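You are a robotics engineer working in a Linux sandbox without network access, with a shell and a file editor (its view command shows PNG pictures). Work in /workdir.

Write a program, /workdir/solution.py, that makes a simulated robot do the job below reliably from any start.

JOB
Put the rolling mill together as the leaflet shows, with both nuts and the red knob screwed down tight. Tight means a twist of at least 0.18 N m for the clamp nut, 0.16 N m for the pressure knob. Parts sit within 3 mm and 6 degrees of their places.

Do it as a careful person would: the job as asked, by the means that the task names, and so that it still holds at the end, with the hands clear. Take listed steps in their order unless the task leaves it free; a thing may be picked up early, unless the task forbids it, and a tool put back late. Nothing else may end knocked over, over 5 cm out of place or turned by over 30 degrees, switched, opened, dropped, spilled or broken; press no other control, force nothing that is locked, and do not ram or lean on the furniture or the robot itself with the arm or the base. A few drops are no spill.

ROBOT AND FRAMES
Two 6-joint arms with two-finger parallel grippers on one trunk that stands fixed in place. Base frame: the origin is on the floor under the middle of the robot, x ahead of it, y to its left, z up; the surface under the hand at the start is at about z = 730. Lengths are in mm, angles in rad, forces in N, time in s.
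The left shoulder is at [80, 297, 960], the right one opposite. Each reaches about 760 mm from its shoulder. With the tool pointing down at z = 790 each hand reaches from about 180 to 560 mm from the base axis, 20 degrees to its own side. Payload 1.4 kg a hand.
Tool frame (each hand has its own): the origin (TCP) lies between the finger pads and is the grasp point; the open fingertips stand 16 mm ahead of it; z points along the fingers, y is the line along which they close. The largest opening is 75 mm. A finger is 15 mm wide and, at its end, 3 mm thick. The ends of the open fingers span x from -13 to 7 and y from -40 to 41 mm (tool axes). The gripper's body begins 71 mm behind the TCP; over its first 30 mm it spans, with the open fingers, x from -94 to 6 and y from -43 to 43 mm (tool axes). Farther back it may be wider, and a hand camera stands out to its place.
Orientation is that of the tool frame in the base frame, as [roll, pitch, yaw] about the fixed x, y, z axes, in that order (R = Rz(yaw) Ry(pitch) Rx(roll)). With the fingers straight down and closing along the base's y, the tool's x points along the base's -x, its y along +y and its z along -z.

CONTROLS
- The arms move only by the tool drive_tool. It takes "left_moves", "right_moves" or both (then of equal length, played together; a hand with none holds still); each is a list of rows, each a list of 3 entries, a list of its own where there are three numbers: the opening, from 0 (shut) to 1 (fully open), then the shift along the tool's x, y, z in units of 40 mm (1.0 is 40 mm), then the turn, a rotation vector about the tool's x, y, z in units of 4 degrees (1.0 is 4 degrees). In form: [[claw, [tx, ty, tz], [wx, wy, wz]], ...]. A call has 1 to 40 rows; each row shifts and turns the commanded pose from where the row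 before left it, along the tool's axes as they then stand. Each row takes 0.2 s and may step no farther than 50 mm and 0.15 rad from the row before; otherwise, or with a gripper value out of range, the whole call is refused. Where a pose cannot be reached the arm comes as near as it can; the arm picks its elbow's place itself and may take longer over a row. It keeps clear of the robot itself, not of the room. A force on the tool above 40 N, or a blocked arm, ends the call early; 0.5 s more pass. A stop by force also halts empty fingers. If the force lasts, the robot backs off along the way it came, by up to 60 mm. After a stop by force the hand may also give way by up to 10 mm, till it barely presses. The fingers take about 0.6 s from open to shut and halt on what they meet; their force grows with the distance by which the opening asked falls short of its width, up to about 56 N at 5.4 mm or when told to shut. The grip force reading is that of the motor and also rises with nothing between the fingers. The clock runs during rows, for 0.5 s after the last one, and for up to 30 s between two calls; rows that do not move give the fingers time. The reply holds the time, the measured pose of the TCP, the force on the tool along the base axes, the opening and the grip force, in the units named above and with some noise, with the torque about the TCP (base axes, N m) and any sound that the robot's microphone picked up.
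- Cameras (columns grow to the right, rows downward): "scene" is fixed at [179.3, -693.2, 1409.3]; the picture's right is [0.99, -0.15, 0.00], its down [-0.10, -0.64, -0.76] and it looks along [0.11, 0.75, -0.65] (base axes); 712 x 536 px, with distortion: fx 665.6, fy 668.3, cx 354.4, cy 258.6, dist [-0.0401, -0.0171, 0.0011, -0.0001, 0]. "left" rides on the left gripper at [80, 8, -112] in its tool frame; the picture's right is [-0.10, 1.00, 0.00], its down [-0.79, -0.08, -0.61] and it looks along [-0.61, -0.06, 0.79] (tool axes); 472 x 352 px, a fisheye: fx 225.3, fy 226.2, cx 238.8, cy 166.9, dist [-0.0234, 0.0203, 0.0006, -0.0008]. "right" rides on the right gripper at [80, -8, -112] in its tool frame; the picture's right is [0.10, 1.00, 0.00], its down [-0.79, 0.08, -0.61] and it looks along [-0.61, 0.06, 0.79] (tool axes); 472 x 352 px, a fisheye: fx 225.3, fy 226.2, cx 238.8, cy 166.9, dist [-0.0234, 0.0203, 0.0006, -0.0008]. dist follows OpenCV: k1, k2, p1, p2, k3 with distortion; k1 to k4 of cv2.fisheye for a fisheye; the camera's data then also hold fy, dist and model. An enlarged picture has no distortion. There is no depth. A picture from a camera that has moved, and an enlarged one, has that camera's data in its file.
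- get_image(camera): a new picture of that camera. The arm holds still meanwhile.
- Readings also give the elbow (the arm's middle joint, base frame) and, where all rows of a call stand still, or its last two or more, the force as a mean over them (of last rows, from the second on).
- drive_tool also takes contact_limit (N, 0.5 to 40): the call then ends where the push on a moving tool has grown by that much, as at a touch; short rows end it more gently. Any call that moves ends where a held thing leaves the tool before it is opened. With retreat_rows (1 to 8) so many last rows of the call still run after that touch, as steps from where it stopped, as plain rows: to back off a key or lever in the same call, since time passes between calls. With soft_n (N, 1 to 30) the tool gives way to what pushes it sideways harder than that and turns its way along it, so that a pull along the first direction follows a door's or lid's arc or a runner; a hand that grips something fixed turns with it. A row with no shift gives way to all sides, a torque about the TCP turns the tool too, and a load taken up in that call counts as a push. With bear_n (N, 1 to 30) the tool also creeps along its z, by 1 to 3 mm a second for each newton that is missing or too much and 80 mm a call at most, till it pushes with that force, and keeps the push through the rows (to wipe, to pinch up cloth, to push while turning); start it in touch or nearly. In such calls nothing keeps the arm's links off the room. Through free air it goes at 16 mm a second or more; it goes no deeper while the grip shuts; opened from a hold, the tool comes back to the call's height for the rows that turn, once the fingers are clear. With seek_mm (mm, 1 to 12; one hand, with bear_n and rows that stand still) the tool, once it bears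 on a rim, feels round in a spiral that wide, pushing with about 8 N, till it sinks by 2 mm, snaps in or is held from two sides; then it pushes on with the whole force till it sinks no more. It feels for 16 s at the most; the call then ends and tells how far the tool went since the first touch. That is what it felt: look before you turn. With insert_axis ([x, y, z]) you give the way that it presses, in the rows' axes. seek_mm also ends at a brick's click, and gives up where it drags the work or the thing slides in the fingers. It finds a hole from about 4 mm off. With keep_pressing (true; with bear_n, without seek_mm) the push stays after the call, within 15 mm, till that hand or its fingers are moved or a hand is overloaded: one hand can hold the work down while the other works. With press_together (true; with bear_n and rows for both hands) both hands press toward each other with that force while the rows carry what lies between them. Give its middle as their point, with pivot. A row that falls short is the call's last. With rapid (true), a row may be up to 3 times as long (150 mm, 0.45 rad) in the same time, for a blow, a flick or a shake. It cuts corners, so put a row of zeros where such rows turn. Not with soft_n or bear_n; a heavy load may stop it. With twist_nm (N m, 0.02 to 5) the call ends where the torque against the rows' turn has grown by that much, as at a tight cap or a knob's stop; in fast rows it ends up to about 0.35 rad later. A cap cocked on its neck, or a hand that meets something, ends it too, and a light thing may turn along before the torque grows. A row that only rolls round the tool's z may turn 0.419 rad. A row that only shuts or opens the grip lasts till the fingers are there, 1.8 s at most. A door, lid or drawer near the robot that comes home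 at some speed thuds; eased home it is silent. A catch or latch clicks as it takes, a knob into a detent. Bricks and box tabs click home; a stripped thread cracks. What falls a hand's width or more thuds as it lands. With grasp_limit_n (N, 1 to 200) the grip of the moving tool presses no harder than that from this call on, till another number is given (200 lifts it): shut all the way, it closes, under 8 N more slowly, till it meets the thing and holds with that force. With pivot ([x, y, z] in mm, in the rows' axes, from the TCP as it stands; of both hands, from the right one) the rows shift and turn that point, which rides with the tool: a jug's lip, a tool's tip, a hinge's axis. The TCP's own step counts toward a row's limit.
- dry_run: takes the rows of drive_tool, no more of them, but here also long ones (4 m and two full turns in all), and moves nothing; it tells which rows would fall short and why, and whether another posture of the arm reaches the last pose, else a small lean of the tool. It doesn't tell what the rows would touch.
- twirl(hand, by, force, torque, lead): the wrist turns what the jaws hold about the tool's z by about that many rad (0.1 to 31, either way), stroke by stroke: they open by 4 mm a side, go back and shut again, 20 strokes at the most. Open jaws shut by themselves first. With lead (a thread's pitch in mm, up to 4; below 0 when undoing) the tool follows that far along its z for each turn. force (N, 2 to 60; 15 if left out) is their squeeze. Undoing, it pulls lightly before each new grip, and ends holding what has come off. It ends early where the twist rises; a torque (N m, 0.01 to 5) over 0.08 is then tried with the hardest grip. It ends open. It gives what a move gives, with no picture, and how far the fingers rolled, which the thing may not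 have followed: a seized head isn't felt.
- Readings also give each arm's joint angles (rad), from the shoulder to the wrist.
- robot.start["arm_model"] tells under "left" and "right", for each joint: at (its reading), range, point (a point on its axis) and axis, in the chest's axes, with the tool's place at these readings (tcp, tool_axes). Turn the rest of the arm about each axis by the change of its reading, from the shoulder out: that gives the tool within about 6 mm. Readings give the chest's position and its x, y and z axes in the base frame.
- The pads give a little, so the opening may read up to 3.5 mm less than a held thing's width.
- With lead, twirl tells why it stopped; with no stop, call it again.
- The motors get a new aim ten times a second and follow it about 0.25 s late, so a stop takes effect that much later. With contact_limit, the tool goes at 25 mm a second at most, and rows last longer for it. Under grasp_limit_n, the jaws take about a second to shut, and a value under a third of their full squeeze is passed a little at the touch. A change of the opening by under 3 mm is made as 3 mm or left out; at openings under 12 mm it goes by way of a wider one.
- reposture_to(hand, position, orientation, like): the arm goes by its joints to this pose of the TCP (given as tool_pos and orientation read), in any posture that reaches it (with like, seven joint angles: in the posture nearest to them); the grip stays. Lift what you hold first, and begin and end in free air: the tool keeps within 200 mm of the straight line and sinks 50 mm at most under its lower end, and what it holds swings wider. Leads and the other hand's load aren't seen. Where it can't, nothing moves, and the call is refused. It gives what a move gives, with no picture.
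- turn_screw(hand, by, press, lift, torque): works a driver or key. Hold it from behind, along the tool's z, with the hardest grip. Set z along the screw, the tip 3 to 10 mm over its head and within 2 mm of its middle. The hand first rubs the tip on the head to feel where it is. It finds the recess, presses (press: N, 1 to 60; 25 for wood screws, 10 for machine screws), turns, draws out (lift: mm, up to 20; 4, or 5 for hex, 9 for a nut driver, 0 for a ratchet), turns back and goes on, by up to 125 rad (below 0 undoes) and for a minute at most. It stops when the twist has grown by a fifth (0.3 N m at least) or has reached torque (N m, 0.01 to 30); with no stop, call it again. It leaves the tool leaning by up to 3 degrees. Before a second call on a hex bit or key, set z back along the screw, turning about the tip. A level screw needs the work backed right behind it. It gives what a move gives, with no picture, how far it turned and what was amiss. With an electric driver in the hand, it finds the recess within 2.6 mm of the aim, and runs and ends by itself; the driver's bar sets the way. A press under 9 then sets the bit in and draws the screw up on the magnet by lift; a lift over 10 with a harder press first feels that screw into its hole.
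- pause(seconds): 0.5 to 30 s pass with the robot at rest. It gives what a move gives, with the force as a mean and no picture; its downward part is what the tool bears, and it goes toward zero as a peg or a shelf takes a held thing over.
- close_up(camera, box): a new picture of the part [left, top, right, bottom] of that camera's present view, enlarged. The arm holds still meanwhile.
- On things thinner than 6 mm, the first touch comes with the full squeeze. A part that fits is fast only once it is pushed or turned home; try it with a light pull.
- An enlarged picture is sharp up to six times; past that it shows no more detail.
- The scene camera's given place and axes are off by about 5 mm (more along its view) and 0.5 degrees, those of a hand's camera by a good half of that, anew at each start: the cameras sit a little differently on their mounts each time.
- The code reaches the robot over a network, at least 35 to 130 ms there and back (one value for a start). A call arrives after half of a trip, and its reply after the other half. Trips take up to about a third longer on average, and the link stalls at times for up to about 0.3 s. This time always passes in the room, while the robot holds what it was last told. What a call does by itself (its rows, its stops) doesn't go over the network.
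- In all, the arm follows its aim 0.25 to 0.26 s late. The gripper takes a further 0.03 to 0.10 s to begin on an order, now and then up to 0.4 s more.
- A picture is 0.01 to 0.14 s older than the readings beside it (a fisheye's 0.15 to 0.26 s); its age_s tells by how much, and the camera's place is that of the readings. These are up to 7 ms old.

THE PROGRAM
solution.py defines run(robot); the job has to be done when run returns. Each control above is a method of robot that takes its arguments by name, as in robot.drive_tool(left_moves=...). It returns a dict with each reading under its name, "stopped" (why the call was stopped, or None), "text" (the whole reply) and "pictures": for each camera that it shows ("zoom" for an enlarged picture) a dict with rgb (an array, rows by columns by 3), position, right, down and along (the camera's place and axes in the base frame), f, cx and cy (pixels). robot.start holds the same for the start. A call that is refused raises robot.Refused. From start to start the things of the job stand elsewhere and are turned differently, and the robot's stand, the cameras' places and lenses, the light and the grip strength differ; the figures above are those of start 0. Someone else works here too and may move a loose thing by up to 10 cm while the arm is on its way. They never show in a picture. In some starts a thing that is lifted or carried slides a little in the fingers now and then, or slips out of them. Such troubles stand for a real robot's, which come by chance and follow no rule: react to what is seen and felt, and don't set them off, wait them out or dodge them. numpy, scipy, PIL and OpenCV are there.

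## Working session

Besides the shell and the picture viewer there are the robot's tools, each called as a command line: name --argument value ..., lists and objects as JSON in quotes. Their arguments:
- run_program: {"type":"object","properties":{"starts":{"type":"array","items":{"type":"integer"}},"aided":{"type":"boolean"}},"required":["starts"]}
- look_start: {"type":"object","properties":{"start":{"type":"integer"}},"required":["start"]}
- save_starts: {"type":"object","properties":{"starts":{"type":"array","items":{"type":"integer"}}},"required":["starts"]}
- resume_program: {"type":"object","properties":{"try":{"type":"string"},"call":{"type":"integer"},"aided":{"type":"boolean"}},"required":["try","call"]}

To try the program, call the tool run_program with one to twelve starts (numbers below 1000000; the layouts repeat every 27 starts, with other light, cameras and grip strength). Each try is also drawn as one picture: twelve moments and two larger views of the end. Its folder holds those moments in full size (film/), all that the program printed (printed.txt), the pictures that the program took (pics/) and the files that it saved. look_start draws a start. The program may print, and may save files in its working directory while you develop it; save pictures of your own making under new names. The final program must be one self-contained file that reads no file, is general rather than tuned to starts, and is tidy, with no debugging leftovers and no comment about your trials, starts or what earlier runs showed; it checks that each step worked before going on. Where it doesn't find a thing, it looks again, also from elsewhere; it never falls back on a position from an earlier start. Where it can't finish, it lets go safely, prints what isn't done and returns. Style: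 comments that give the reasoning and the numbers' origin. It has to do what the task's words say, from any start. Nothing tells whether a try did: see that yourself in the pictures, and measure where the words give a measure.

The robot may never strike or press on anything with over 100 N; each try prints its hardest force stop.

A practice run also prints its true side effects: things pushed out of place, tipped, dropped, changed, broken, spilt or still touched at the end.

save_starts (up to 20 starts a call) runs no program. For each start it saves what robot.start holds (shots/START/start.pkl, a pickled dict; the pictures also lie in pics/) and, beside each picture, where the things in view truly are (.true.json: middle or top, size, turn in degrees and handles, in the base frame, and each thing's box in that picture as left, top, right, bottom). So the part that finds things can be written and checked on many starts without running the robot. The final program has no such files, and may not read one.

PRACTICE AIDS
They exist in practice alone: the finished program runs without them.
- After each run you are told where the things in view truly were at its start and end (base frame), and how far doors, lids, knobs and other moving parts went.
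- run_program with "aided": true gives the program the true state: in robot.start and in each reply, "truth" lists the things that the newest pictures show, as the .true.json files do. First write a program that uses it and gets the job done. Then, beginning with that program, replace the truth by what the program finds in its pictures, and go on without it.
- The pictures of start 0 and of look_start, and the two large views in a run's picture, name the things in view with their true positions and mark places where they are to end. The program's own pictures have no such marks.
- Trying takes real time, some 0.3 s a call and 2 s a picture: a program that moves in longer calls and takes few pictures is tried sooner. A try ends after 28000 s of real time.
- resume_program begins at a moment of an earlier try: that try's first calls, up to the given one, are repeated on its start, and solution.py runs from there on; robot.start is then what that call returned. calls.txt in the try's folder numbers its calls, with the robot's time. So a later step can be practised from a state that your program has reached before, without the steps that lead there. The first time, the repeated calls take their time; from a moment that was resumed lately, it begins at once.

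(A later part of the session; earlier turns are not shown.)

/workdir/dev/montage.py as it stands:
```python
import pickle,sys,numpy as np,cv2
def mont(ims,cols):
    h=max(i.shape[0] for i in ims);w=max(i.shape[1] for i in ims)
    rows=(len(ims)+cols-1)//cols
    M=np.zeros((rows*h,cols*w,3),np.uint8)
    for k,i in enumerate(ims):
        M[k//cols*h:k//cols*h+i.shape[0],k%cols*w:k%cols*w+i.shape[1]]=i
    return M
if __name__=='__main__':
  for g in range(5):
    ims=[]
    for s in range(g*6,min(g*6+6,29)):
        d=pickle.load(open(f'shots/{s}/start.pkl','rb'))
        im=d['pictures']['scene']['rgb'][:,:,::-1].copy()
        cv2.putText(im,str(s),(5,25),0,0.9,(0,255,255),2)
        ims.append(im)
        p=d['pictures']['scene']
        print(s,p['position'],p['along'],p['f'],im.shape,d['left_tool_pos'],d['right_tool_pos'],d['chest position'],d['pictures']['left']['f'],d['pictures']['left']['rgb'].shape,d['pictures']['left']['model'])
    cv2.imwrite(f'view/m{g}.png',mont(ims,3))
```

View /workdir/view/m1.png

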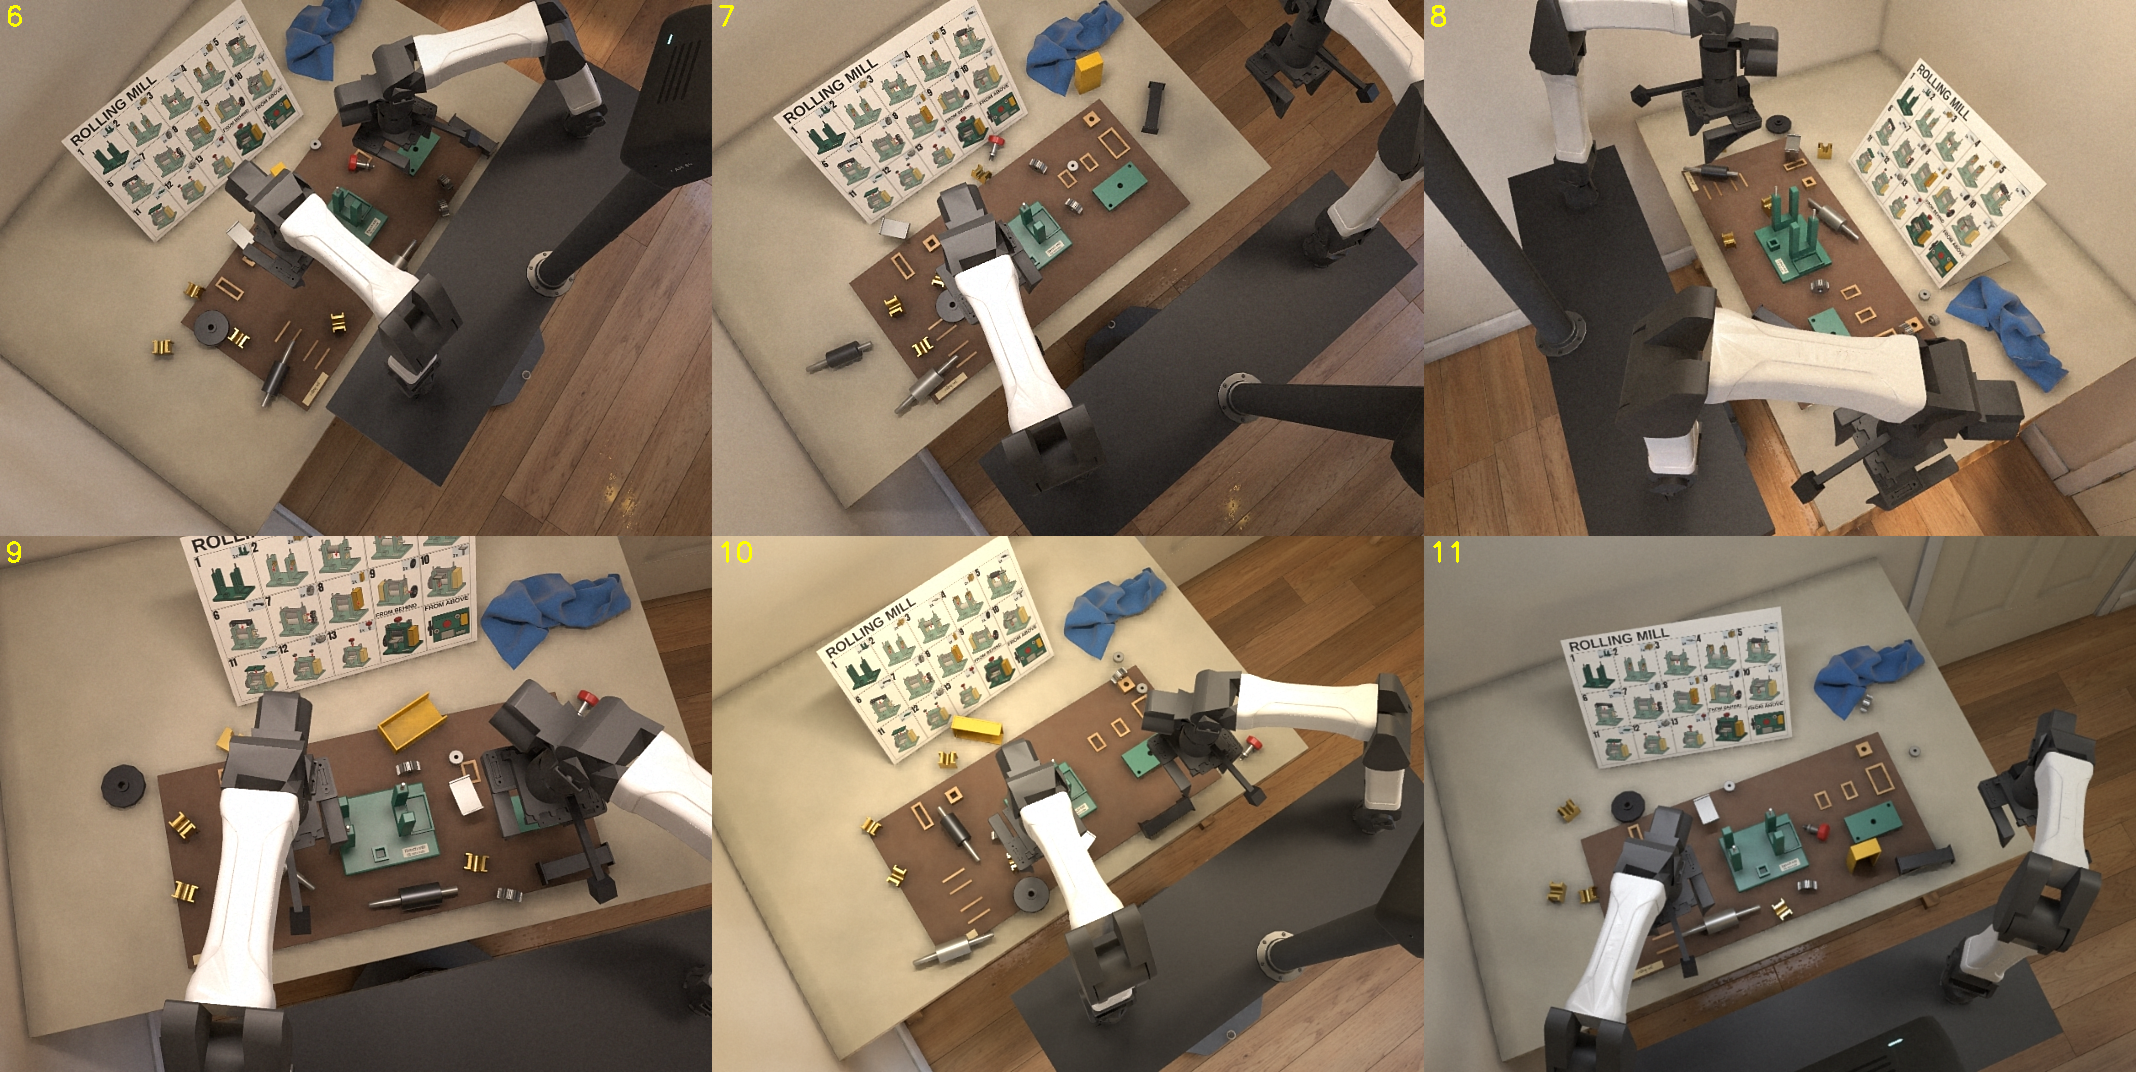

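View /workdir/view/m2.png

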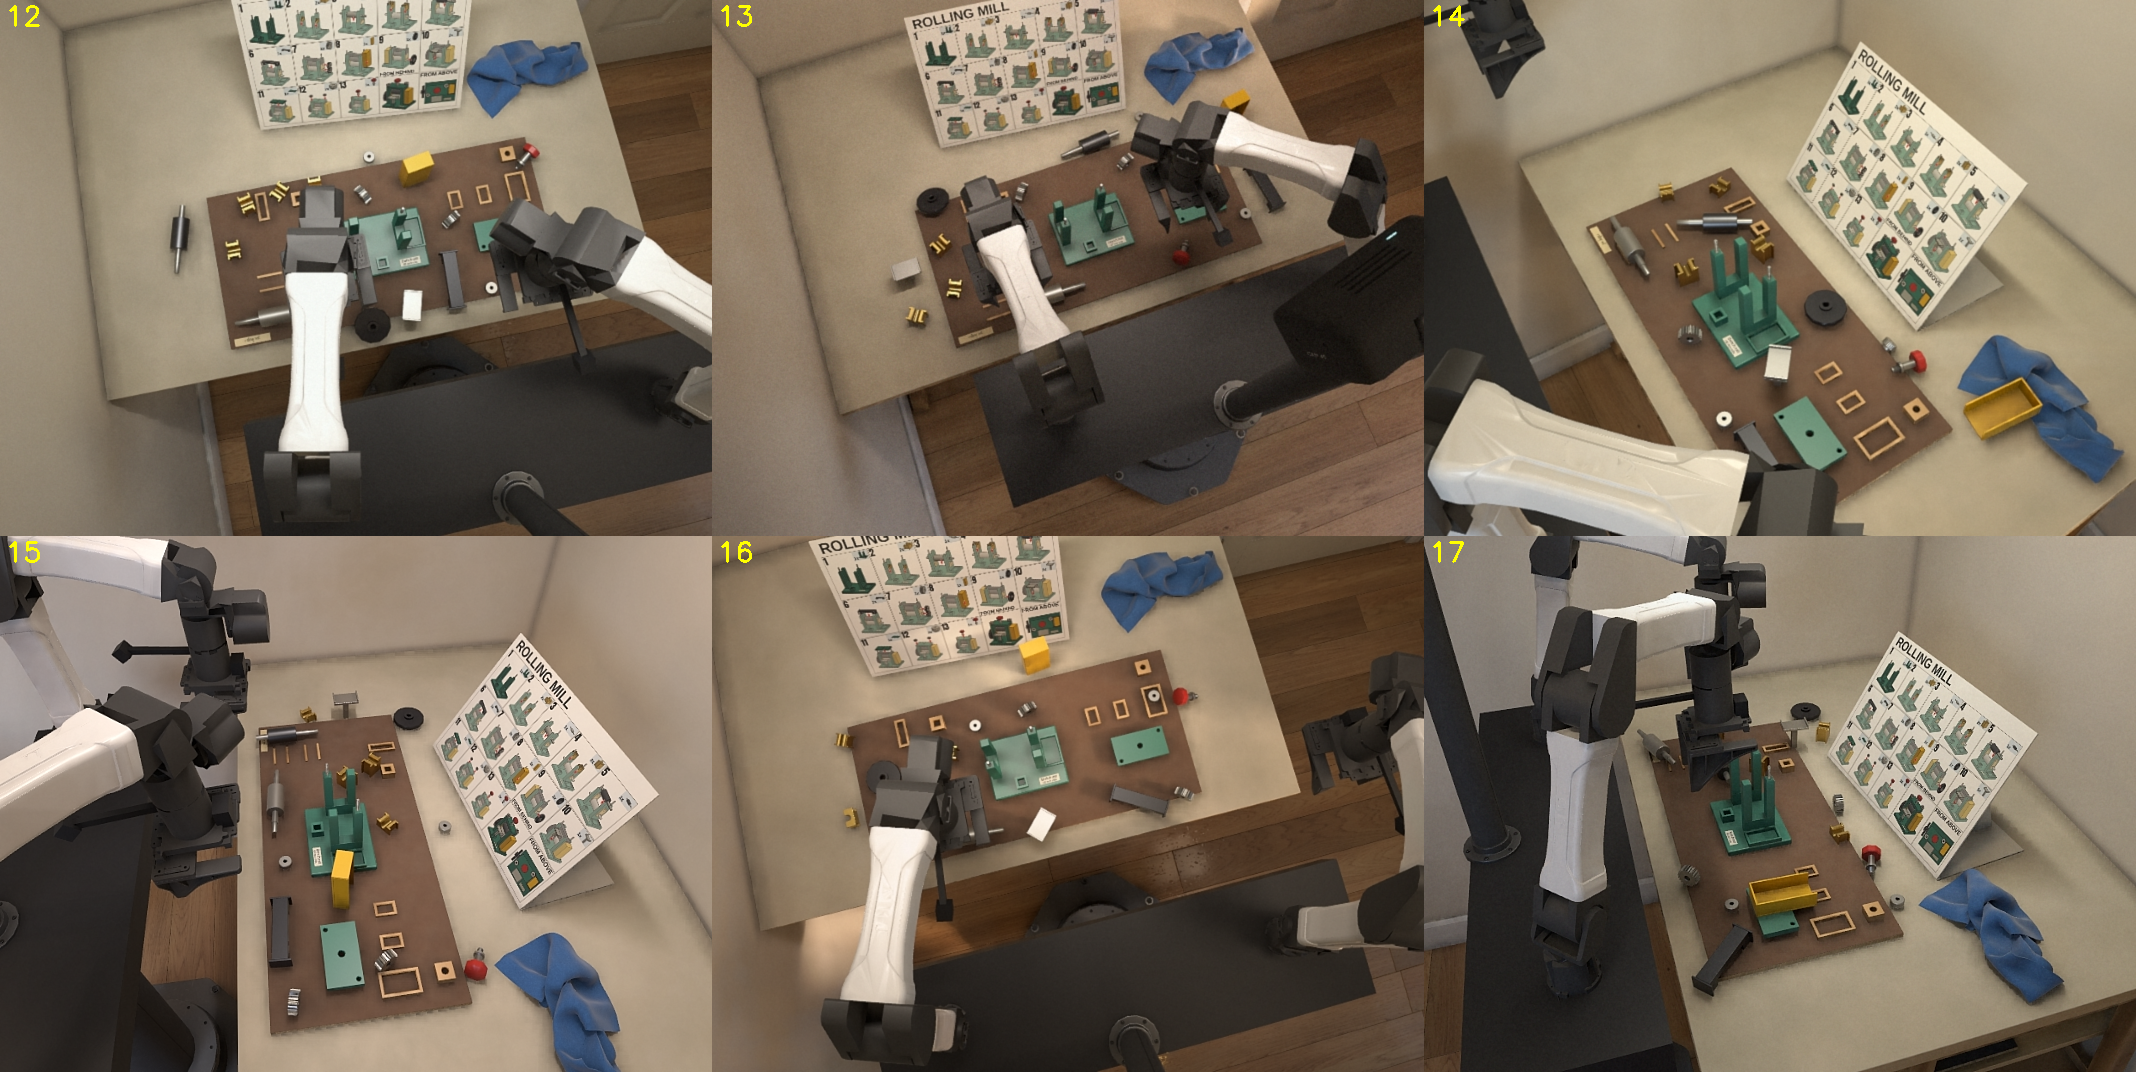

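```bash
cd /workdir; cat > solution.py <<'E'
import numpy as np, time
def run(robot):
    print(robot.start.keys())
    print(robot.start.get('truth'))
    for box in ([190,0,340,112],[330,0,480,112],[205,70,355,182],[340,40,490,152]):
        t=time.time()
        r=robot.close_up(camera='scene',box=box)
        z=r['pictures']['zoom']
        print(time.time()-t,{k:(v.shape if k=='rgb' else v) for k,v in z.items()}, r['text'], list(r.keys()))
    r=robot.drive_tool(left_moves=[[1,[0,0,0],[0,0,0]]]*3)
    print(r['text'],r['pictures'].keys())
    import os,sys
    print(os.getcwd(),sys.version,os.cpu_count())
E
```

```text
(no output)
```

run_program --starts '[9]' --aided true

```text
start 9: the program ran to its end; ended at 2 s after 5 calls; force stops 0; side effects: none; picture: runs/004_start9/film.png
truly, at the start (base frame, mm): short bearing block middle [360.0, 389.0, 748.0], turned -27.0 degrees; short bearing block middle [307.0, -58.0, 748.0], turned 159.0 degrees; tall bearing block middle [583.0, 278.0, 742.0], turned -41.0 degrees; tall bearing block middle [459.0, 373.0, 756.0], turned 123.0 degrees; plain roller middle [382.0, 246.0, 756.0], turned 40.0 degrees; dimpled roller middle [277.0, 50.0, 756.0], turned 87.0 degrees; pressure yoke middle [272.0, -208.0, 752.0], turned 94.0 degrees; bridge plate middle [366.0, -163.0, 752.0], turned -90.0 degrees; steel gear middle [247.0, -95.0, 756.0], turned -26.0 degrees; steel gear middle [475.0, 10.0, 756.0], turned -1.0 degrees; gear guard middle [548.0, -14.0, 753.0], turned 124.0 degrees; hand wheel middle [550.0, 462.0, 740.0], turned 100.0 degrees; feed rest middle [405.0, -60.0, 770.0], turned -171.0 degrees; clamp nut middle [477.0, -70.0, 747.0], turned 110.0 degrees; clamp nut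 middle [515.0, 189.0, 746.0], turned -19.0 degrees; pressure knob middle [516.0, -296.0, 743.0], turned 46.0 degrees
truly, at the end (base frame, mm): short bearing block middle [360.0, 389.0, 748.0], turned -27.0 degrees; short bearing block middle [307.0, -58.0, 748.0], turned 159.0 degrees; tall bearing block middle [583.0, 278.0, 742.0], turned -41.0 degrees; tall bearing block middle [459.0, 373.0, 756.0], turned 123.0 degrees; plain roller middle [382.0, 246.0, 756.0], turned 40.0 degrees; dimpled roller middle [277.0, 50.0, 756.0], turned 87.0 degrees; pressure yoke middle [272.0, -208.0, 752.0], turned 94.0 degrees; bridge plate middle [366.0, -163.0, 752.0], turned -90.0 degrees; steel gear middle [247.0, -95.0, 756.0], turned -26.0 degrees; steel gear middle [475.0, 10.0, 756.0], turned -1.0 degrees; gear guard middle [548.0, -14.0, 753.0], turned 124.0 degrees; hand wheel middle [550.0, 462.0, 740.0], turned 100.0 degrees; feed rest middle [405.0, -60.0, 770.0], turned -171.0 degrees; clamp nut middle [477.0, -70.0, 747.0], turned 110.0 degrees; clamp nut middle [515.0, 189.0, 746.0], turned -19.0 degrees; pressure knob middle [516.0, -296.0, 743.0], turned 46.0 degrees
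.8]), 'right': array([-0.2105, -0.9776,  0.    ]), 'down': array([-0.9505,  0.2047, -0.2336]), 'along': array([ 0.2284, -0.0492, -0.9723]), 'f': 3302.0, 'cx': 779.7, 'cy': 1224.3, 'age_s': 0.033, 'rgb': (539, 712, 3)} 4.70 times; it has an f, cx and cy of its own ['stopped', 'text', '4.70 times; it has an f, cx and cy of its own', 'truth', 'pictures']
0.4627707004547119 {'position': array([ 206.3,  155.3, 1828.8]), 'right': array([-0.2105, -0.9776,  0.    ]), 'down': array([-0.9505,  0.2047, -0.2336]), 'along': array([ 0.2284, -0.0492, -0.9723]), 'f': 3307.5, 'cx': 115.5, 'cy': 1225.3, 'age_s': 0.036, 'rgb': (539, 712, 3)} 4.71 times; it has an f, cx and cy of its own ['stopped', 'text', '4.71 times; it has an f, cx and cy of its own', 'truth', 'pictures']
0.4527761936187744 {'position': array([ 206.3,  155.3, 1828.8]), 'right': array([-0.2105, -0.9776,  0.    ]), 'down': array([-0.9505,  0.2047, -0.2336]), 'along': array([ 0.2284, -0.0492, -0.9723]), 'f': 3316.7, 'cx': 709.1, 'cy': 895.7, 'age_s': 0.049, 'rgb': (539, 712, 3)} 4.72 times; it has an f, cx and cy of its own ['stopped', 'text', '4.72 times; it has an f, cx and cy of its own', 'truth', 'pictures']
0.45249009132385254 {'position': array([ 206.3,  155.3, 1828.8]), 'right': array([-0.2105, -0.9776,  0.    ]), 'down': array([-0.9505,  0.2047, -0.2336]), 'along': array([ 0.2284, -0.0492, -0.9723]), 'f': 3314.9, 'cx': 68.0, 'cy': 1037.4, 'age_s': 0.038, 'rgb': (539, 712, 3)} 4.72 times; it has an f, cx and cy of its own ['stopped', 'text', '4.72 times; it has an f, cx and cy of its own', 'truth', 'pictures']
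clock: 1.5
left_tool_pos: [341.6, 197.8, 976.8]
left_orientation: [-3.13, 0.003, 3.136]
left_force: [0.1, -0.2, 0.1]
left_mean force: [0.5, -0.12, 0.15]
left_ft_torque: [0.02, 0.03, 0.0]
left_width: 74.9
left_grip_force: 0.1
left_joint angles: [0.3, 0.26, 0.0, 1.543, 1.332, 1.56, 0.295]
left_elbow: [143.9, 273.8, 1214.8]
right_tool_pos: [314.2, -105.3, 976.9]
right_orientation: [3.13, -0.002, -3.128]
right_force: [0.8, 0.8, 0.1]
right_mean force: [-0.08, 0.15, -0.1]
right_ft_torque: [-0.01, -0.03, 0.01]
right_width: 74.9
right_grip_force: 0.2
right_joint angles: [0.574, 0.321, 0.0, 1.463, 1.353, 1.559, 0.562]
right_elbow: [146.9, -244.1, 1211.1]
left joints allow a turn about the tool's z of: [2.443, -1.745]
chest position: [0.0, 0.1, 959.9]
chest axes: [[1.0, 0.0, 0.0], [0.0, 1.0, 0.0], [0.0, 0.0, 1.0]] dict_keys([])
/workdir/runs/004_start9 3.13.15 (main, Aug  5 2026, 12:25:43) [GCC 15.3.0] 2
```

```bash
cd /workdir; ls -R runs/004_start9 | head -40; cat runs/004_start9/calls.txt; head -c 1500 runs/004_start9/printed.txt; python3 -c "
import cv2,glob,sys
sys.path.insert(0,'dev')
from montage import mont
fs=sorted(glob.glob('runs/004_start9/pics/*zoom*.png'));print(fs)
cv2.imwrite('view/a.png',mont([cv2.imread(f) for f in fs],2))"
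```

```text
runs/004_start9:
calls.txt
film
film.png
pics
printed.txt
solution.py

runs/004_start9/film:
00_0s.png
01_0s.png
02_0s.png
03_0s.png
04_0s.png
05_0s.png
06_2s.png
07_2s.png
08_2s.png
09_2s.png
10_2s.png
11_2s.png

runs/004_start9/pics:
000_left.json
000_left.png
000_right.json
000_right.png
000_scene.json
000_scene.png
001_zoom.json
001_zoom.png
002_zoom.json
002_zoom.png
003_zoom.json
003_zoom.png
004_zoom.json
004_zoom.png
1 0.1 s close_up
2 0.1 s close_up
3 0.2 s close_up
4 0.3 s close_up
5 1.5 s drive_tool
dict_keys(['stopped', 'text', 'clock', 'left_tool_pos', 'left_orientation', 'left_force', 'left_ft_torque', 'left_width', 'left_grip_force', 'left_joint angles', 'left_elbow', 'right_tool_pos', 'right_orientation', 'right_force', 'right_ft_torque', 'right_width', 'right_grip_force', 'right_joint angles', 'right_elbow', 'chest position', 'chest axes', 'truth', 'pictures', 'arm_model'])
[{'name': 'short bearing block', 'centre': [360.0, 389.0, 748.0], 'size': [24.0, 36.0, 19.0], 'yaw': -27.0, 'tilt': 0, 'foot_top_z': [739.0, 758.0]}, {'name': 'short bearing block', 'centre': [307.0, -58.0, 748.0], 'size': [24.0, 36.0, 19.0], 'yaw': 159.0, 'tilt': 0, 'foot_top_z': [739.0, 758.0]}, {'name': 'tall bearing block', 'centre': [583.0, 278.0, 742.0], 'size': [24.0, 36.0, 34.0], 'yaw': -41.0, 'tilt': 90, 'foot_top_z': [730.0, 754.0]}, {'name': 'tall bearing block', 'centre': [459.0, 373.0, 756.0], 'size': [24.0, 36.0, 34.0], 'yaw': 123.0, 'tilt': 0, 'foot_top_z': [739.0, 773.0]}, {'name': 'plain roller', 'centre': [382.0, 246.0, 756.0], 'size': [160.0, 34.0, 34.0], 'yaw': 40.0, 'tilt': 0, 'foot_top_z': [739.0, 773.0]}, {'name': 'dimpled roller', 'centre': [277.0, 50.0, 756.0], 'size': [138.0, 34.0, 34.0], 'yaw': 87.0, 'tilt': 0, 'foot_top_z': [739.0, 773.0]}, {'name':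 'pressure yoke', 'centre': [272.0, -208.0, 752.0], 'size': [113.0, 36.0, 26.0], 'yaw': 94.0, 'tilt': 0, 'foot_top_z': [739.0, 765.0]}, {'name': 'bridge plate', 'centre': [366.0, -163.0, 752.0], 'size': [106.0, 58.0, 10.0],['runs/004_start9/pics/001_zoom.png', 'runs/004_start9/pics/002_zoom.png', 'runs/004_start9/pics/003_zoom.png', 'runs/004_start9/pics/004_zoom.png']
```

View /workdir/view/a.png

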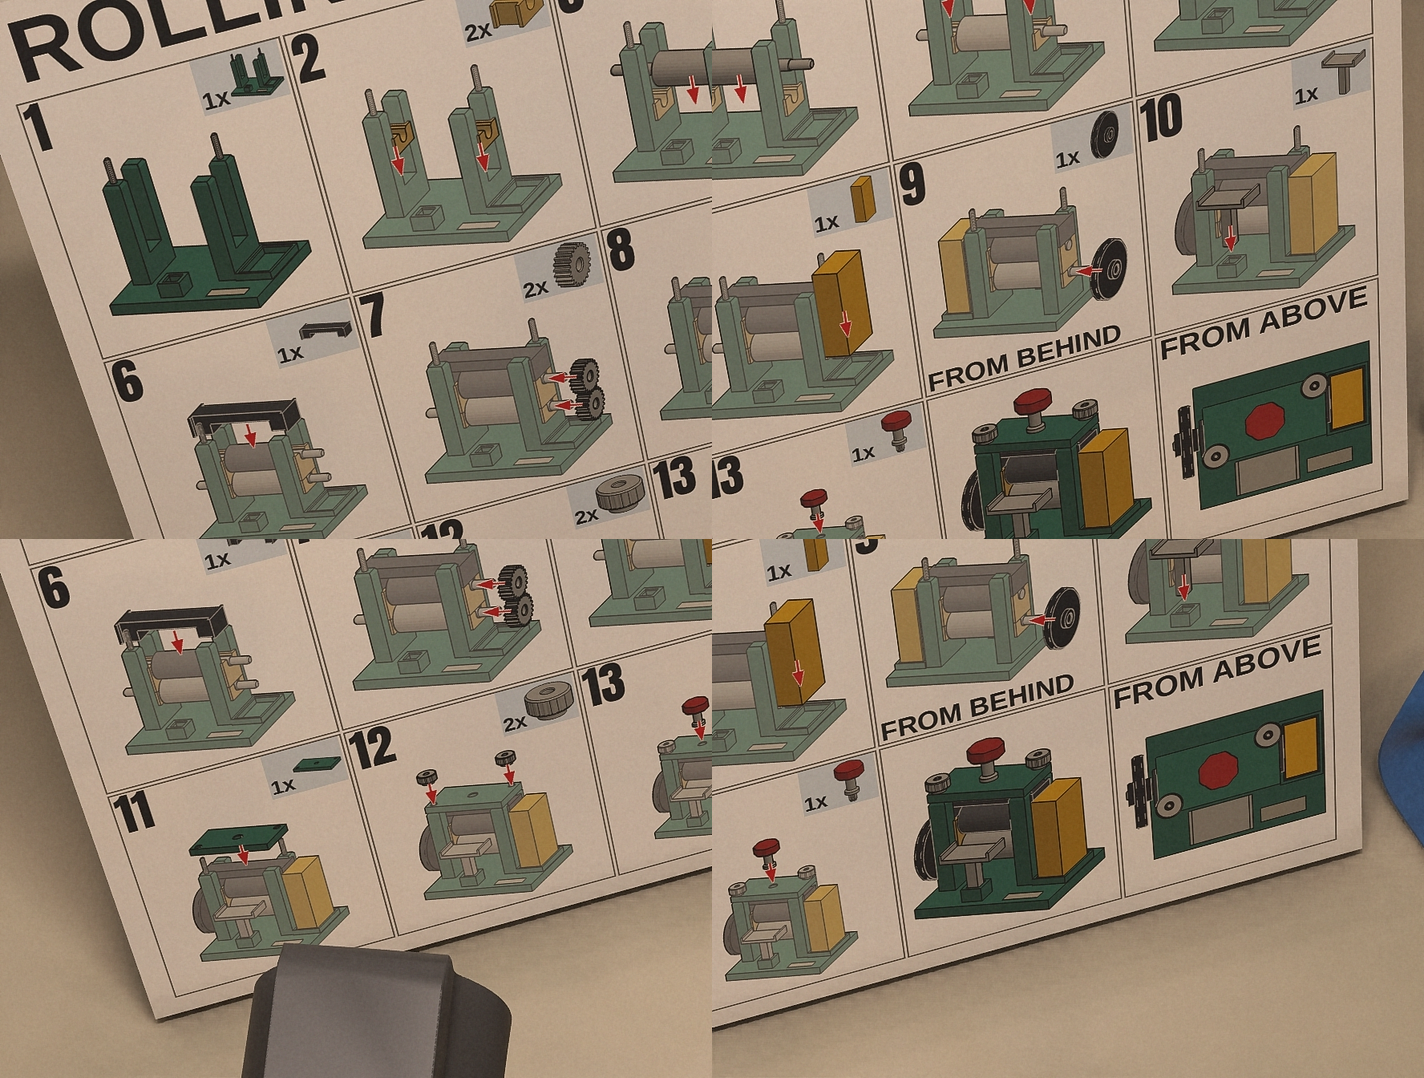

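```bash
cd /workdir; cat > dev/base.py <<'E'
import numpy as np, cv2, pickle, json
from scipy.spatial.transform import Rotation as Rot
def rv(v): return Rot.from_rotvec(np.asarray(v,float)).as_matrix()
def rlog(R): return Rot.from_matrix(R).as_rotvec()
def pose(R=None,p=None):
    T=np.eye(4)
    if R is not None:T[:3,:3]=R
    if p is not None:T[:3,3]=p
    return T
def inv(T): return pose(T[:3,:3].T,-T[:3,:3].T@T[:3,3])
def tool(r,h): return pose(Rot.from_euler('xyz',r[h+'_orientation']).as_matrix(),r[h+'_tool_pos'])
def campose(p): return pose(np.array([p['right'],p['down'],p['along']]).T,p['position'])
DOWN=np.diag([-1.,1,-1])
def Rx(a): return rv([np.radians(a),0,0])
def Ry(a): return rv([0,np.radians(a),0])
def Rz(a): return rv([0,0,np.radians(a)])
def fk(model,q,chest=(0,0,960)):
    T=np.eye(4)
    for a,p,ax,qq in zip(model['at'],model['point'],model['axis'],q):
        ax=np.array(ax,float)
        if np.linalg.norm(ax)<.5: continue
        R=rv(ax/np.linalg.norm(ax)*(qq-a));p=np.array(p)
        T=T@pose(R,p-R@p)
    return pose(p=chest)@T@pose(np.array(model['tool_axes']).T,model['tcp'])
def rows_to(A,B,claw,step=40,turn=0.13):
    d=inv(A)@B; w=rlog(d[:3,:3])
    n=int(max(1,np.ceil(np.linalg.norm(d[:3,3])/step),np.ceil(np.linalg.norm(w)/turn)))
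    rows=[];P=A
    for k in range(1,n+1):
        Q=A@pose(rv(w*k/n),d[:3,3]*k/n); e=inv(P)@Q
        rows.append([claw,(e[:3,3]/40).tolist(),(np.degrees(rlog(e[:3,:3]))/4).tolist()]);P=Q
    return rows
E
python3 - <<'E'
import sys;sys.path.insert(0,'dev')
from base import *
np.set_printoptions(precision=2,suppress=True)
for s in (0,1,5):
  d=pickle.load(open(f'shots/{s}/start.pkl','rb'))
  for h in ('left','right'):
    m=d['arm_model'][h]
    q0=[0,0,0,np.pi/2,np.pi/2,np.pi/2,0]
    print(s,h,fk(m,q0)[:3].ravel())
    T=np.eye(4)
    out=[]
    for a,p,ax,qq in zip(m['at'],m['point'],m['axis'],q0):
        ax=np.array(ax,float)
        if np.linalg.norm(ax)<.5: continue
        p=np.array(p)
        out.append((T[:3,:3]@p+T[:3,3],T[:3,:3]@ax))
        R=rv(ax/np.linalg.norm(ax)*(qq-a))
        T=T@pose(R,p-R@p)
    if s==0:
      for o in out: print('   ',*o)
    print('  cam in tool',(inv(tool(d,h))@campose(d['pictures'][h]))[:3].ravel())
E
```

```text
0 left [  -1.     -0.     -0.    280.98   -0.      1.      0.    300.06    0.
    0.     -1.   1043.67]
    [ 60.  300.  -40.9] [ 0.  0. -1.]
    [ 79.98 299.97   0.  ] [-0.  1.  0.]
    [ 79.98 300.02 264.04] [-0.  1. -0.]
    [325.03 299.97 324.06] [-0.  1.  0.]
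    [364.54 300.   249.97] [ 1.  0. -0.]
    [325.01 300.   214.76] [ 0. -0.  1.]
  cam in tool [  -0.1    -0.79   -0.61   78.89    1.     -0.08   -0.06    9.22    0.
   -0.61    0.79 -111.99]
0 right [  -1.     -0.     -0.    280.9    -0.      1.     -0.   -300.      0.
    0.     -1.   1043.68]
    [  60.  -300.   -40.9] [0. 0. 1.]
    [  80.01 -300.03    0.  ] [-0.  1.  0.]
    [  79.93 -299.97  263.96] [-0.  1.  0.]
    [ 325.   -299.92  324.02] [-0.  1.  0.]
    [ 364.45 -299.97  249.94] [-1. -0. -0.]
    [ 324.98 -300.03  214.72] [-0. -0. -1.]
  cam in tool [   0.1    -0.79   -0.61   79.35    1.      0.08    0.06   -8.42    0.
   -0.61    0.79 -112.51]
1 left [  -1.      0.     -0.    281.01    0.      1.      0.    299.98    0.
   -0.     -1.   1043.7 ]
  cam in tool [  -0.1    -0.79   -0.61   78.83    1.     -0.08   -0.06    8.97   -0.
   -0.61    0.79 -112.16]
1 right [  -1.      0.     -0.    280.99    0.      1.     -0.   -300.04    0.
    0.     -1.   1043.7 ]
  cam in tool [   0.1    -0.79   -0.61   79.25    1.      0.07    0.06   -8.54   -0.
   -0.61    0.79 -112.49]
5 left [  -1.     -0.      0.    280.98   -0.      1.      0.    300.06   -0.
    0.     -1.   1043.63]
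  cam in tool [  -0.1    -0.79   -0.61   78.9     1.     -0.08   -0.06    8.81   -0.
   -0.61    0.79 -112.1 ]
5 right [  -1.     -0.      0.    280.96   -0.      1.      0.   -299.97    0.
    0.     -1.   1043.68]
  cam in tool [   0.1    -0.79   -0.61   79.25    1.      0.08    0.06   -8.69   -0.
   -0.61    0.79 -112.83]
```

```bash
cd /workdir; cat >> dev/base.py <<'E'
LIM=np.array([[-2.5,2.5],[-1.536,2.059],[0.035,3.054],[-1.536,1.536],[-1.536,1.536],[-2.059,2.059]])
def ik(T,h):
    by=300 if h=='left' else -300
    W=T[:3,3]-T[:3,:3]@[44,0,166.3]
    yaw=np.arctan2(W[1]-by,W[0]-60);r=np.hypot(W[1]-by,W[0]-60)-20
    M=rv([0,0,-yaw])@T[:3,:3]@DOWN
    b=-np.arcsin(np.clip(M[1,2],-1,1));a=np.arctan2(M[0,2],M[2,2]);c=np.arctan2(M[1,0],M[1,1])
    x=r+74.1*np.sin(a);z=W[2]-960+74.1*np.cos(a)
    L1,L2=264.,np.hypot(245,60);d=np.hypot(x,z)
    cs=(d*d-L1*L1-L2*L2)/(2*L1*L2)
    if abs(cs)>1:return None
    e=np.arccos(cs)
    q2=np.arctan2(x,z)-np.arctan2(L2*np.sin(e),L1+L2*cs);q4=e+np.arctan2(60,245)
    q5=a+np.pi-q2-q4
    return np.array([yaw,q2,q4,(q5+np.pi)%(2*np.pi)-np.pi,b,c])
def ok(q,m=0.02): return q is not None and np.all(q>LIM[:,0]+m) and np.all(q<LIM[:,1]-m)
def fkq(q,h):
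    by=300 if h=='left' else -300
    T=pose(rv([0,0,q[0]]),[60,by,960])@pose(rv([0,q[1],0]),[20,0,0])@pose(rv([0,q[2]-np.pi/2,0]),[0,0,264])@pose(rv([0,q[3]-np.pi/2,0]),[245,0,60])
    T=T@pose(rv([q[4],0,0])@rv([0,0,q[5]])@DOWN,[0,0,-74.1])
    return T@pose(p=[44,0,166.3])
def rows_path(P,path,claw):
    rows=[]
    for Q in path:
        e=inv(P)@Q
        rows.append([claw,(e[:3,3]/40).tolist(),(np.degrees(rlog(e[:3,:3]))/4).tolist()]);P=Q
    return rows
def jpath(A,B,h,step=40,turn=.13):
    qa,qb=ik(A,h),ik(B,h)
    for n in range(1,200):
        P=[fkq(qa+(qb-qa)*k/n,h) for k in range(n+1)]
        if all(np.linalg.norm(a[:3,3]-b[:3,3])<step and np.linalg.norm(rlog(a[:3,:3].T@b[:3,:3]))<turn for a,b in zip(P,P[1:])): return P[1:]
CAM={'left':pose(np.array([[-0.10,1,0],[-.79,-.08,-.61],[-.61,-.06,.79]]).T,[80,8,-112]),'right':pose(np.array([[0.10,1,0],[-.79,.08,-.61],[-.61,.06,.79]]).T,[80,-8,-112])}
def fish(p,X):
    C=campose(p);x=(np.atleast_2d(X)-C[:3,3])@C[:3,:3]
    if p.get('model')=='fisheye':
        r=np.hypot(x[:,0],x[:,1]);t=np.arctan2(r,x[:,2]);k=p['dist'];t2=t*t
        s=t*(1+t2*(k[0]+t2*(k[1]+t2*(k[2]+t2*k[3]))))/np.maximum(r,1e-9)
        return np.c_[p['f']*s*x[:,0]+p['cx'],p['fy']*s*x[:,1]+p['cy']]
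    u,v=x[:,0]/x[:,2],x[:,1]/x[:,2]
    if 'dist' in p:
        k1,k2,p1,p2,k3=p['dist'];r2=u*u+v*v;g=1+r2*(k1+r2*(k2+r2*k3))
        u,v=u*g+2*p1*u*v+p2*(r2+2*u*u),v*g+p1*(r2+2*v*v)+2*p2*u*v
    return np.c_[p['f']*u+p['cx'],p.get('fy',p['f'])*v+p['cy']]
def boxof(p,X,pad=1.1):
    uv=fish(p,X);lo,hi=uv.min(0),uv.max(0);c=(lo+hi)/2;H,W=p['rgb'].shape[:2]
    w=min(W,max((hi-lo)[0],(hi-lo)[1]*W/H,W/6/pad)*pad);h=w*H/W
    c=np.clip(c,[w/2,h/2],[W-w/2,H-h/2])
    return [int(c[0]-w/2),int(c[1]-h/2),int(c[0]+w/2),int(c[1]+h/2)]
def cube(c,s): return np.array(c)+np.array([[i,j,k] for i in(-.5,.5) for j in(-.5,.5) for k in(-.5,.5)])*s
E
cat > solution.py <<'E'
import sys;sys.path.insert(0,'/workdir/dev')
from base import *
import time
np.set_printoptions(precision=2,suppress=True,linewidth=150)
def run(robot):
    r=robot.start
    cmd={h:tool(r,h) for h in('left','right')}
    log=[]
    def go(h,T,claw=1):
        q=ik(T,h)
        if not ok(q): print('unreach',T[:3,3],q);return False
        rows=rows_path(cmd[h],jpath(cmd[h],T,h),claw)+[[claw,[0,0,0],[0,0,0]]]
        for i in range(0,len(rows),40):
            t=time.time();r=robot.drive_tool(**{h+'_moves':rows[i:i+40]})
        cmd[h]=T;M=tool(r,h)
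        print(h,T[:3,3],'err',M[:3,3]-T[:3,3],np.degrees(rlog(M[:3,:3]@T[:3,:3].T)),r['stopped'],r[h+'_force'],r['clock'],len(rows),round(time.time()-t,2))
        return r
    def shot(h,X,r):
        t=time.time()
        g=robot.get_image(camera=h);p=g['pictures'][h];t1=time.time()
        z=robot.close_up(camera=h,box=boxof(p,X))['pictures']['zoom']
        log.append(dict(h=h,r={k:v for k,v in r.items() if k!='pictures'},full=p,zoom=z));print('   pic',round(t1-t,2),round(time.time()-t1,2),list(g.keys()) if len(log)==1 else '')
    go('right',pose(Rz(-20)@DOWN,[300,-400,1000]))
    go('left',pose(DOWN,[250,400,1000]))
    F=np.array([405,70,790.]);X=cube(F,[120,170,130])
    p=robot.get_image(camera='scene')['pictures']['scene']
    log.append(dict(h='scene',full=p,zoom=robot.close_up(camera='scene',box=boxof(p,X))['pictures']['zoom']))
    for h,yaw,tilt,d,up in [('left',0,0,230,0),('left',0,30,250,0),('left',-45,0,230,0),('left',-90,0,230,0),('left',-90,25,250,0),('left',-130,20,250,0),('left',45,20,250,0),('left',0,-20,260,0),('right',90,0,230,0),('right',90,25,250,0),('right',45,10,250,0),('right',130,20,250,0)]:
        if h=='right' and cmd['left'][1,3]<390: go('left',pose(DOWN,[250,400,1000]))
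        R=Rz(yaw)@Ry(tilt)@DOWN
        # frame seen 22 degrees off the tool's z, above the fingers
        c=F-R@(Ry(-12)@[0,0,d]);T=pose(R,c-R@CAM[h][:3,3])
        if T[2,3]<905: T[2,3]=905
        r=go(h,T)
        if r: shot(h,X,r)
    print(r['text'] if r else '')
    pickle.dump(log,open('log.pkl','wb'))
E
python3 - <<'E'
import sys;sys.path.insert(0,'dev')
from base import *
d=pickle.load(open(f'shots/0/start.pkl','rb'))
for h in ('left','right'):
    q=ik(tool(d,h),h);print(q,d[h+'_joint angles'],np.abs(fkq(q,h)-tool(d,h)).max())
E
```

```text
[-1.35011749e-01  3.27183649e-02  1.80815233e+00  1.29584025e+00
  1.23298531e-03  1.29417568e-01] [0.134, 0.033, 0.0, 1.808, 1.295, 1.573, 0.129] 1.1368683772161603e-13
[ 0.80473295  0.36083776  1.32062236  1.45761635 -0.00313604 -0.79313716] [0.805, 0.361, 0.0, 1.319, 1.457, 1.574, 0.792] 5.684341886080802e-14
```

run_program --starts '[0]'

```text
start 0: the program ran to its end; ended at 24 s after 20 calls; force stops 0; side effects: none; picture: runs/005_start0/film.png
truly, at the start (base frame, mm): short bearing block middle [379.0, 435.0, 739.0], turned 74.0 degrees; short bearing block middle [263.0, 124.0, 748.0], turned -77.0 degrees; tall bearing block middle [517.0, 433.0, 742.0], turned 61.0 degrees; tall bearing block middle [503.0, 149.0, 756.0], turned -61.0 degrees; plain roller middle [293.0, 307.0, 756.0], turned -90.0 degrees; dimpled roller middle [361.0, 296.0, 756.0], turned -90.0 degrees; pressure yoke middle [289.0, -163.0, 752.0], turned -90.0 degrees; bridge plate middle [366.0, -163.0, 752.0], turned -90.0 degrees; steel gear middle [415.0, -299.0, 747.0], turned 123.0 degrees; steel gear middle [230.0, -78.0, 747.0], turned -145.0 degrees; gear guard middle [519.0, -227.0, 789.0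], turned -78.0 degrees; hand wheel middle [559.0, 310.0, 749.0], turned -180.0 degrees; feed rest middle [432.0, 245.0, 770.0], turned 175.0 degrees; clamp nut middle [550.0, 40.0, 746.0], turned 138.0 degrees; clamp nut middle [281.0, -262.0, 746.0], turned 87.0 degrees; pressure knob middle [402.0, -72.0, 752.0], turned -77.0 degrees
truly, at the end (base frame, mm): short bearing block middle [379.0, 435.0, 739.0], turned 74.0 degrees; short bearing block middle [263.0, 124.0, 748.0], turned -77.0 degrees; tall bearing block middle [517.0, 433.0, 742.0], turned 61.0 degrees; tall bearing block middle [503.0, 149.0, 756.0], turned -61.0 degrees; plain roller middle [293.0, 307.0, 756.0], turned -90.0 degrees; dimpled roller middle [361.0, 296.0, 756.0], turned -90.0 degrees; pressure yoke middle [289.0, -163.0, 752.0], turned -90.0 degrees; bridge plate middle [366.0, -163.0, 752.0], turned -90.0 degrees; steel gear middle [415.0, -299.0, 747.0], turned 123.0 degrees; steel gear middle [230.0, -78.0, 747.0], turned -145.0 degrees; gear guard middle [519.0, -227.0, 789.0], turned -78.0 degrees; hand wheel middle [559.0, 310.0, 749.0], turned -180.0 degrees; feed rest middle [432.0, 245.0, 770.0], turned 175.0 degrees; clamp nut middle [550.0, 40.0, 746.0], turned 138.0 degrees; clamp nut middle [281.0, -262.0, 746.0], turned 87.0 degrees; pressure knob middle [402.0, -72.0, 752.0], turned -77.0 degrees
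right [ 300. -400. 1000.] err [ 1.1 -1.1 -0.9] [-0.45  1.02 -0.6 ] None [3.8, -1.2, 1.8] 3.0 12 1.44
left [ 250.  400. 1000.] err [ 3.   2.5 -1.7] [0.49 0.23 1.12] None [2.9, 0.8, 0.4] 4.6 5 0.78
left [437.18  62.   905.  ] err [-0.48  0.3   4.  ] [-0.73 -0.57 -1.01] None [-8.7, 5.2, -2.0] 8.3 14 1.62
   pic 0.45 0.4 
unreach [495.54  62.   905.  ] None
left [422.1   41.59 905.  ] err [-1.   -0.79  5.8 ] [-0.91 -0.63  1.19] None [-6.7, 6.1, -1.7] 10.8 8 1.16
   pic 0.61 0.37 
left [397.    37.82 905.  ] err [-1.9   1.48 -9.3 ] [1.01 1.65 1.23] None [6.5, -6.0, 0.7] 13.2 8 1.05
   pic 0.5 0.38 
unreach [397.   -11.41 905.  ] None
left [352.81  20.25 905.  ] err [ -2.61   0.25 -10.1 ] [0.64 1.4  1.01] None [4.8, -5.8, 0.5] 15.7 8 1.58
   pic 0.61 0.51 
unreach [461.33 115.02 905.  ] [-0.24  1.04  0.67  1.62 -0.3   1.  ]
left [380.7   62.   932.61] err [-0.2   1.2  -5.41] [ 1.72  0.9  -0.98] None [3.9, -4.2, 0.9] 20.6 20 2.26
   pic 0.44 0.38 
left [ 250.  400. 1000.] err [ 4.8  3.2 -0.5] [ 0.9  -0.39  0.78] None [3.5, 0.4, 0.9] 24.0 13 1.52
unreach [397.   102.18 905.  ] None
unreach [397.   151.41 905.  ] None
unreach [435.13 111.44 915.66] None
unreach [352.81 119.75 905.  ] None
```

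```bash
cd /workdir; cat > dev/show.py <<'E'
import sys,pickle,cv2
sys.path.insert(0,'/workdir/dev')
from montage import mont
log=pickle.load(open(sys.argv[1],'rb'));key=sys.argv[2];cols=int(sys.argv[3])
idx=[int(a) for a in sys.argv[4:]] or range(len(log))
ims=[]
for i in idx:
    im=log[i][key]['rgb'][:,:,::-1].copy();cv2.putText(im,str(i),(3,18),0,.6,(0,255,255),1);ims.append(im)
cv2.imwrite('/workdir/view/a.png',mont(ims,cols))
E
python3 dev/show.py runs/005_start0/log.pkl zoom 3; python3 -c "
import pickle
for l in pickle.load(open('runs/005_start0/log.pkl','rb'))[:3]:
  for k in ('full','zoom'): print({a:(b.shape if a=='rgb' else b) for a,b in l[k].items()})"
```

```text
{'position': array([ 179.3, -693.2, 1409.3]), 'right': array([ 0.9887, -0.1501,  0.    ]), 'down': array([-0.0969, -0.6386, -0.7634]), 'along': array([ 0.1146,  0.7547, -0.646 ]), 'f': 665.6, 'cx': 354.4, 'cy': 258.6, 'fy': 668.3, 'dist': array([-0.0401, -0.0171,  0.0011, -0.0001,  0.    ]), 'model': 'radial', 'age_s': 0.058, 'rgb': (536, 712, 3)}
{'position': array([ 179.3, -693.2, 1409.3]), 'right': array([ 0.9887, -0.1501,  0.    ]), 'down': array([-0.0969, -0.6386, -0.7634]), 'along': array([ 0.1146,  0.7547, -0.646 ]), 'f': 2237.1, 'cx': 95.5, 'cy': 345.6, 'age_s': 0.064, 'rgb': (539, 712, 3)}
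{'position': array([ 356.8,   73.8, 1020.5]), 'right': array([ 0.1117,  0.9937, -0.0118]), 'down': array([ 0.7801, -0.0804,  0.6205]), 'along': array([ 0.6156, -0.0786, -0.7842]), 'f': 225.3, 'cx': 238.8, 'cy': 166.9, 'fy': 226.2, 'dist': array([-0.0234,  0.0203,  0.0006, -0.0008]), 'model': 'fisheye', 'age_s': 0.185, 'rgb': (352, 472, 3)}
{'position': array([ 356.7,   73.6, 1020.6]), 'right': array([ 0.1102,  0.9938, -0.0115]), 'down': array([ 0.7808, -0.0795,  0.6197]), 'along': array([ 0.6151, -0.0773, -0.7847]), 'f': 289.4, 'cx': 241.6, 'cy': 376.5, 'age_s': 0.195, 'rgb': (472, 472, 3)}
{'position': array([ 369.5,  104.2, 1021.2]), 'right': array([ 0.7625,  0.647 , -0.0023]), 'down': array([ 0.5048, -0.5927,  0.6276]), 'along': array([ 0.4048, -0.4796, -0.7785]), 'f': 225.3, 'cx': 238.8, 'cy': 166.9, 'fy': 226.2, 'dist': array([-0.0234,  0.0203,  0.0006, -0.0008]), 'model': 'fisheye', 'age_s': 0.2, 'rgb': (352, 472, 3)}
{'position': array([ 369.7,  104.4, 1021.2]), 'right': array([ 0.7638,  0.6454, -0.0022]), 'down': array([ 0.5036, -0.5937,  0.6276]), 'along': array([ 0.4038, -0.4804, -0.7785]), 'f': 174.3, 'cx': 209.4, 'cy': 299.0, 'age_s': 0.177, 'rgb': (472, 472, 3)}
```

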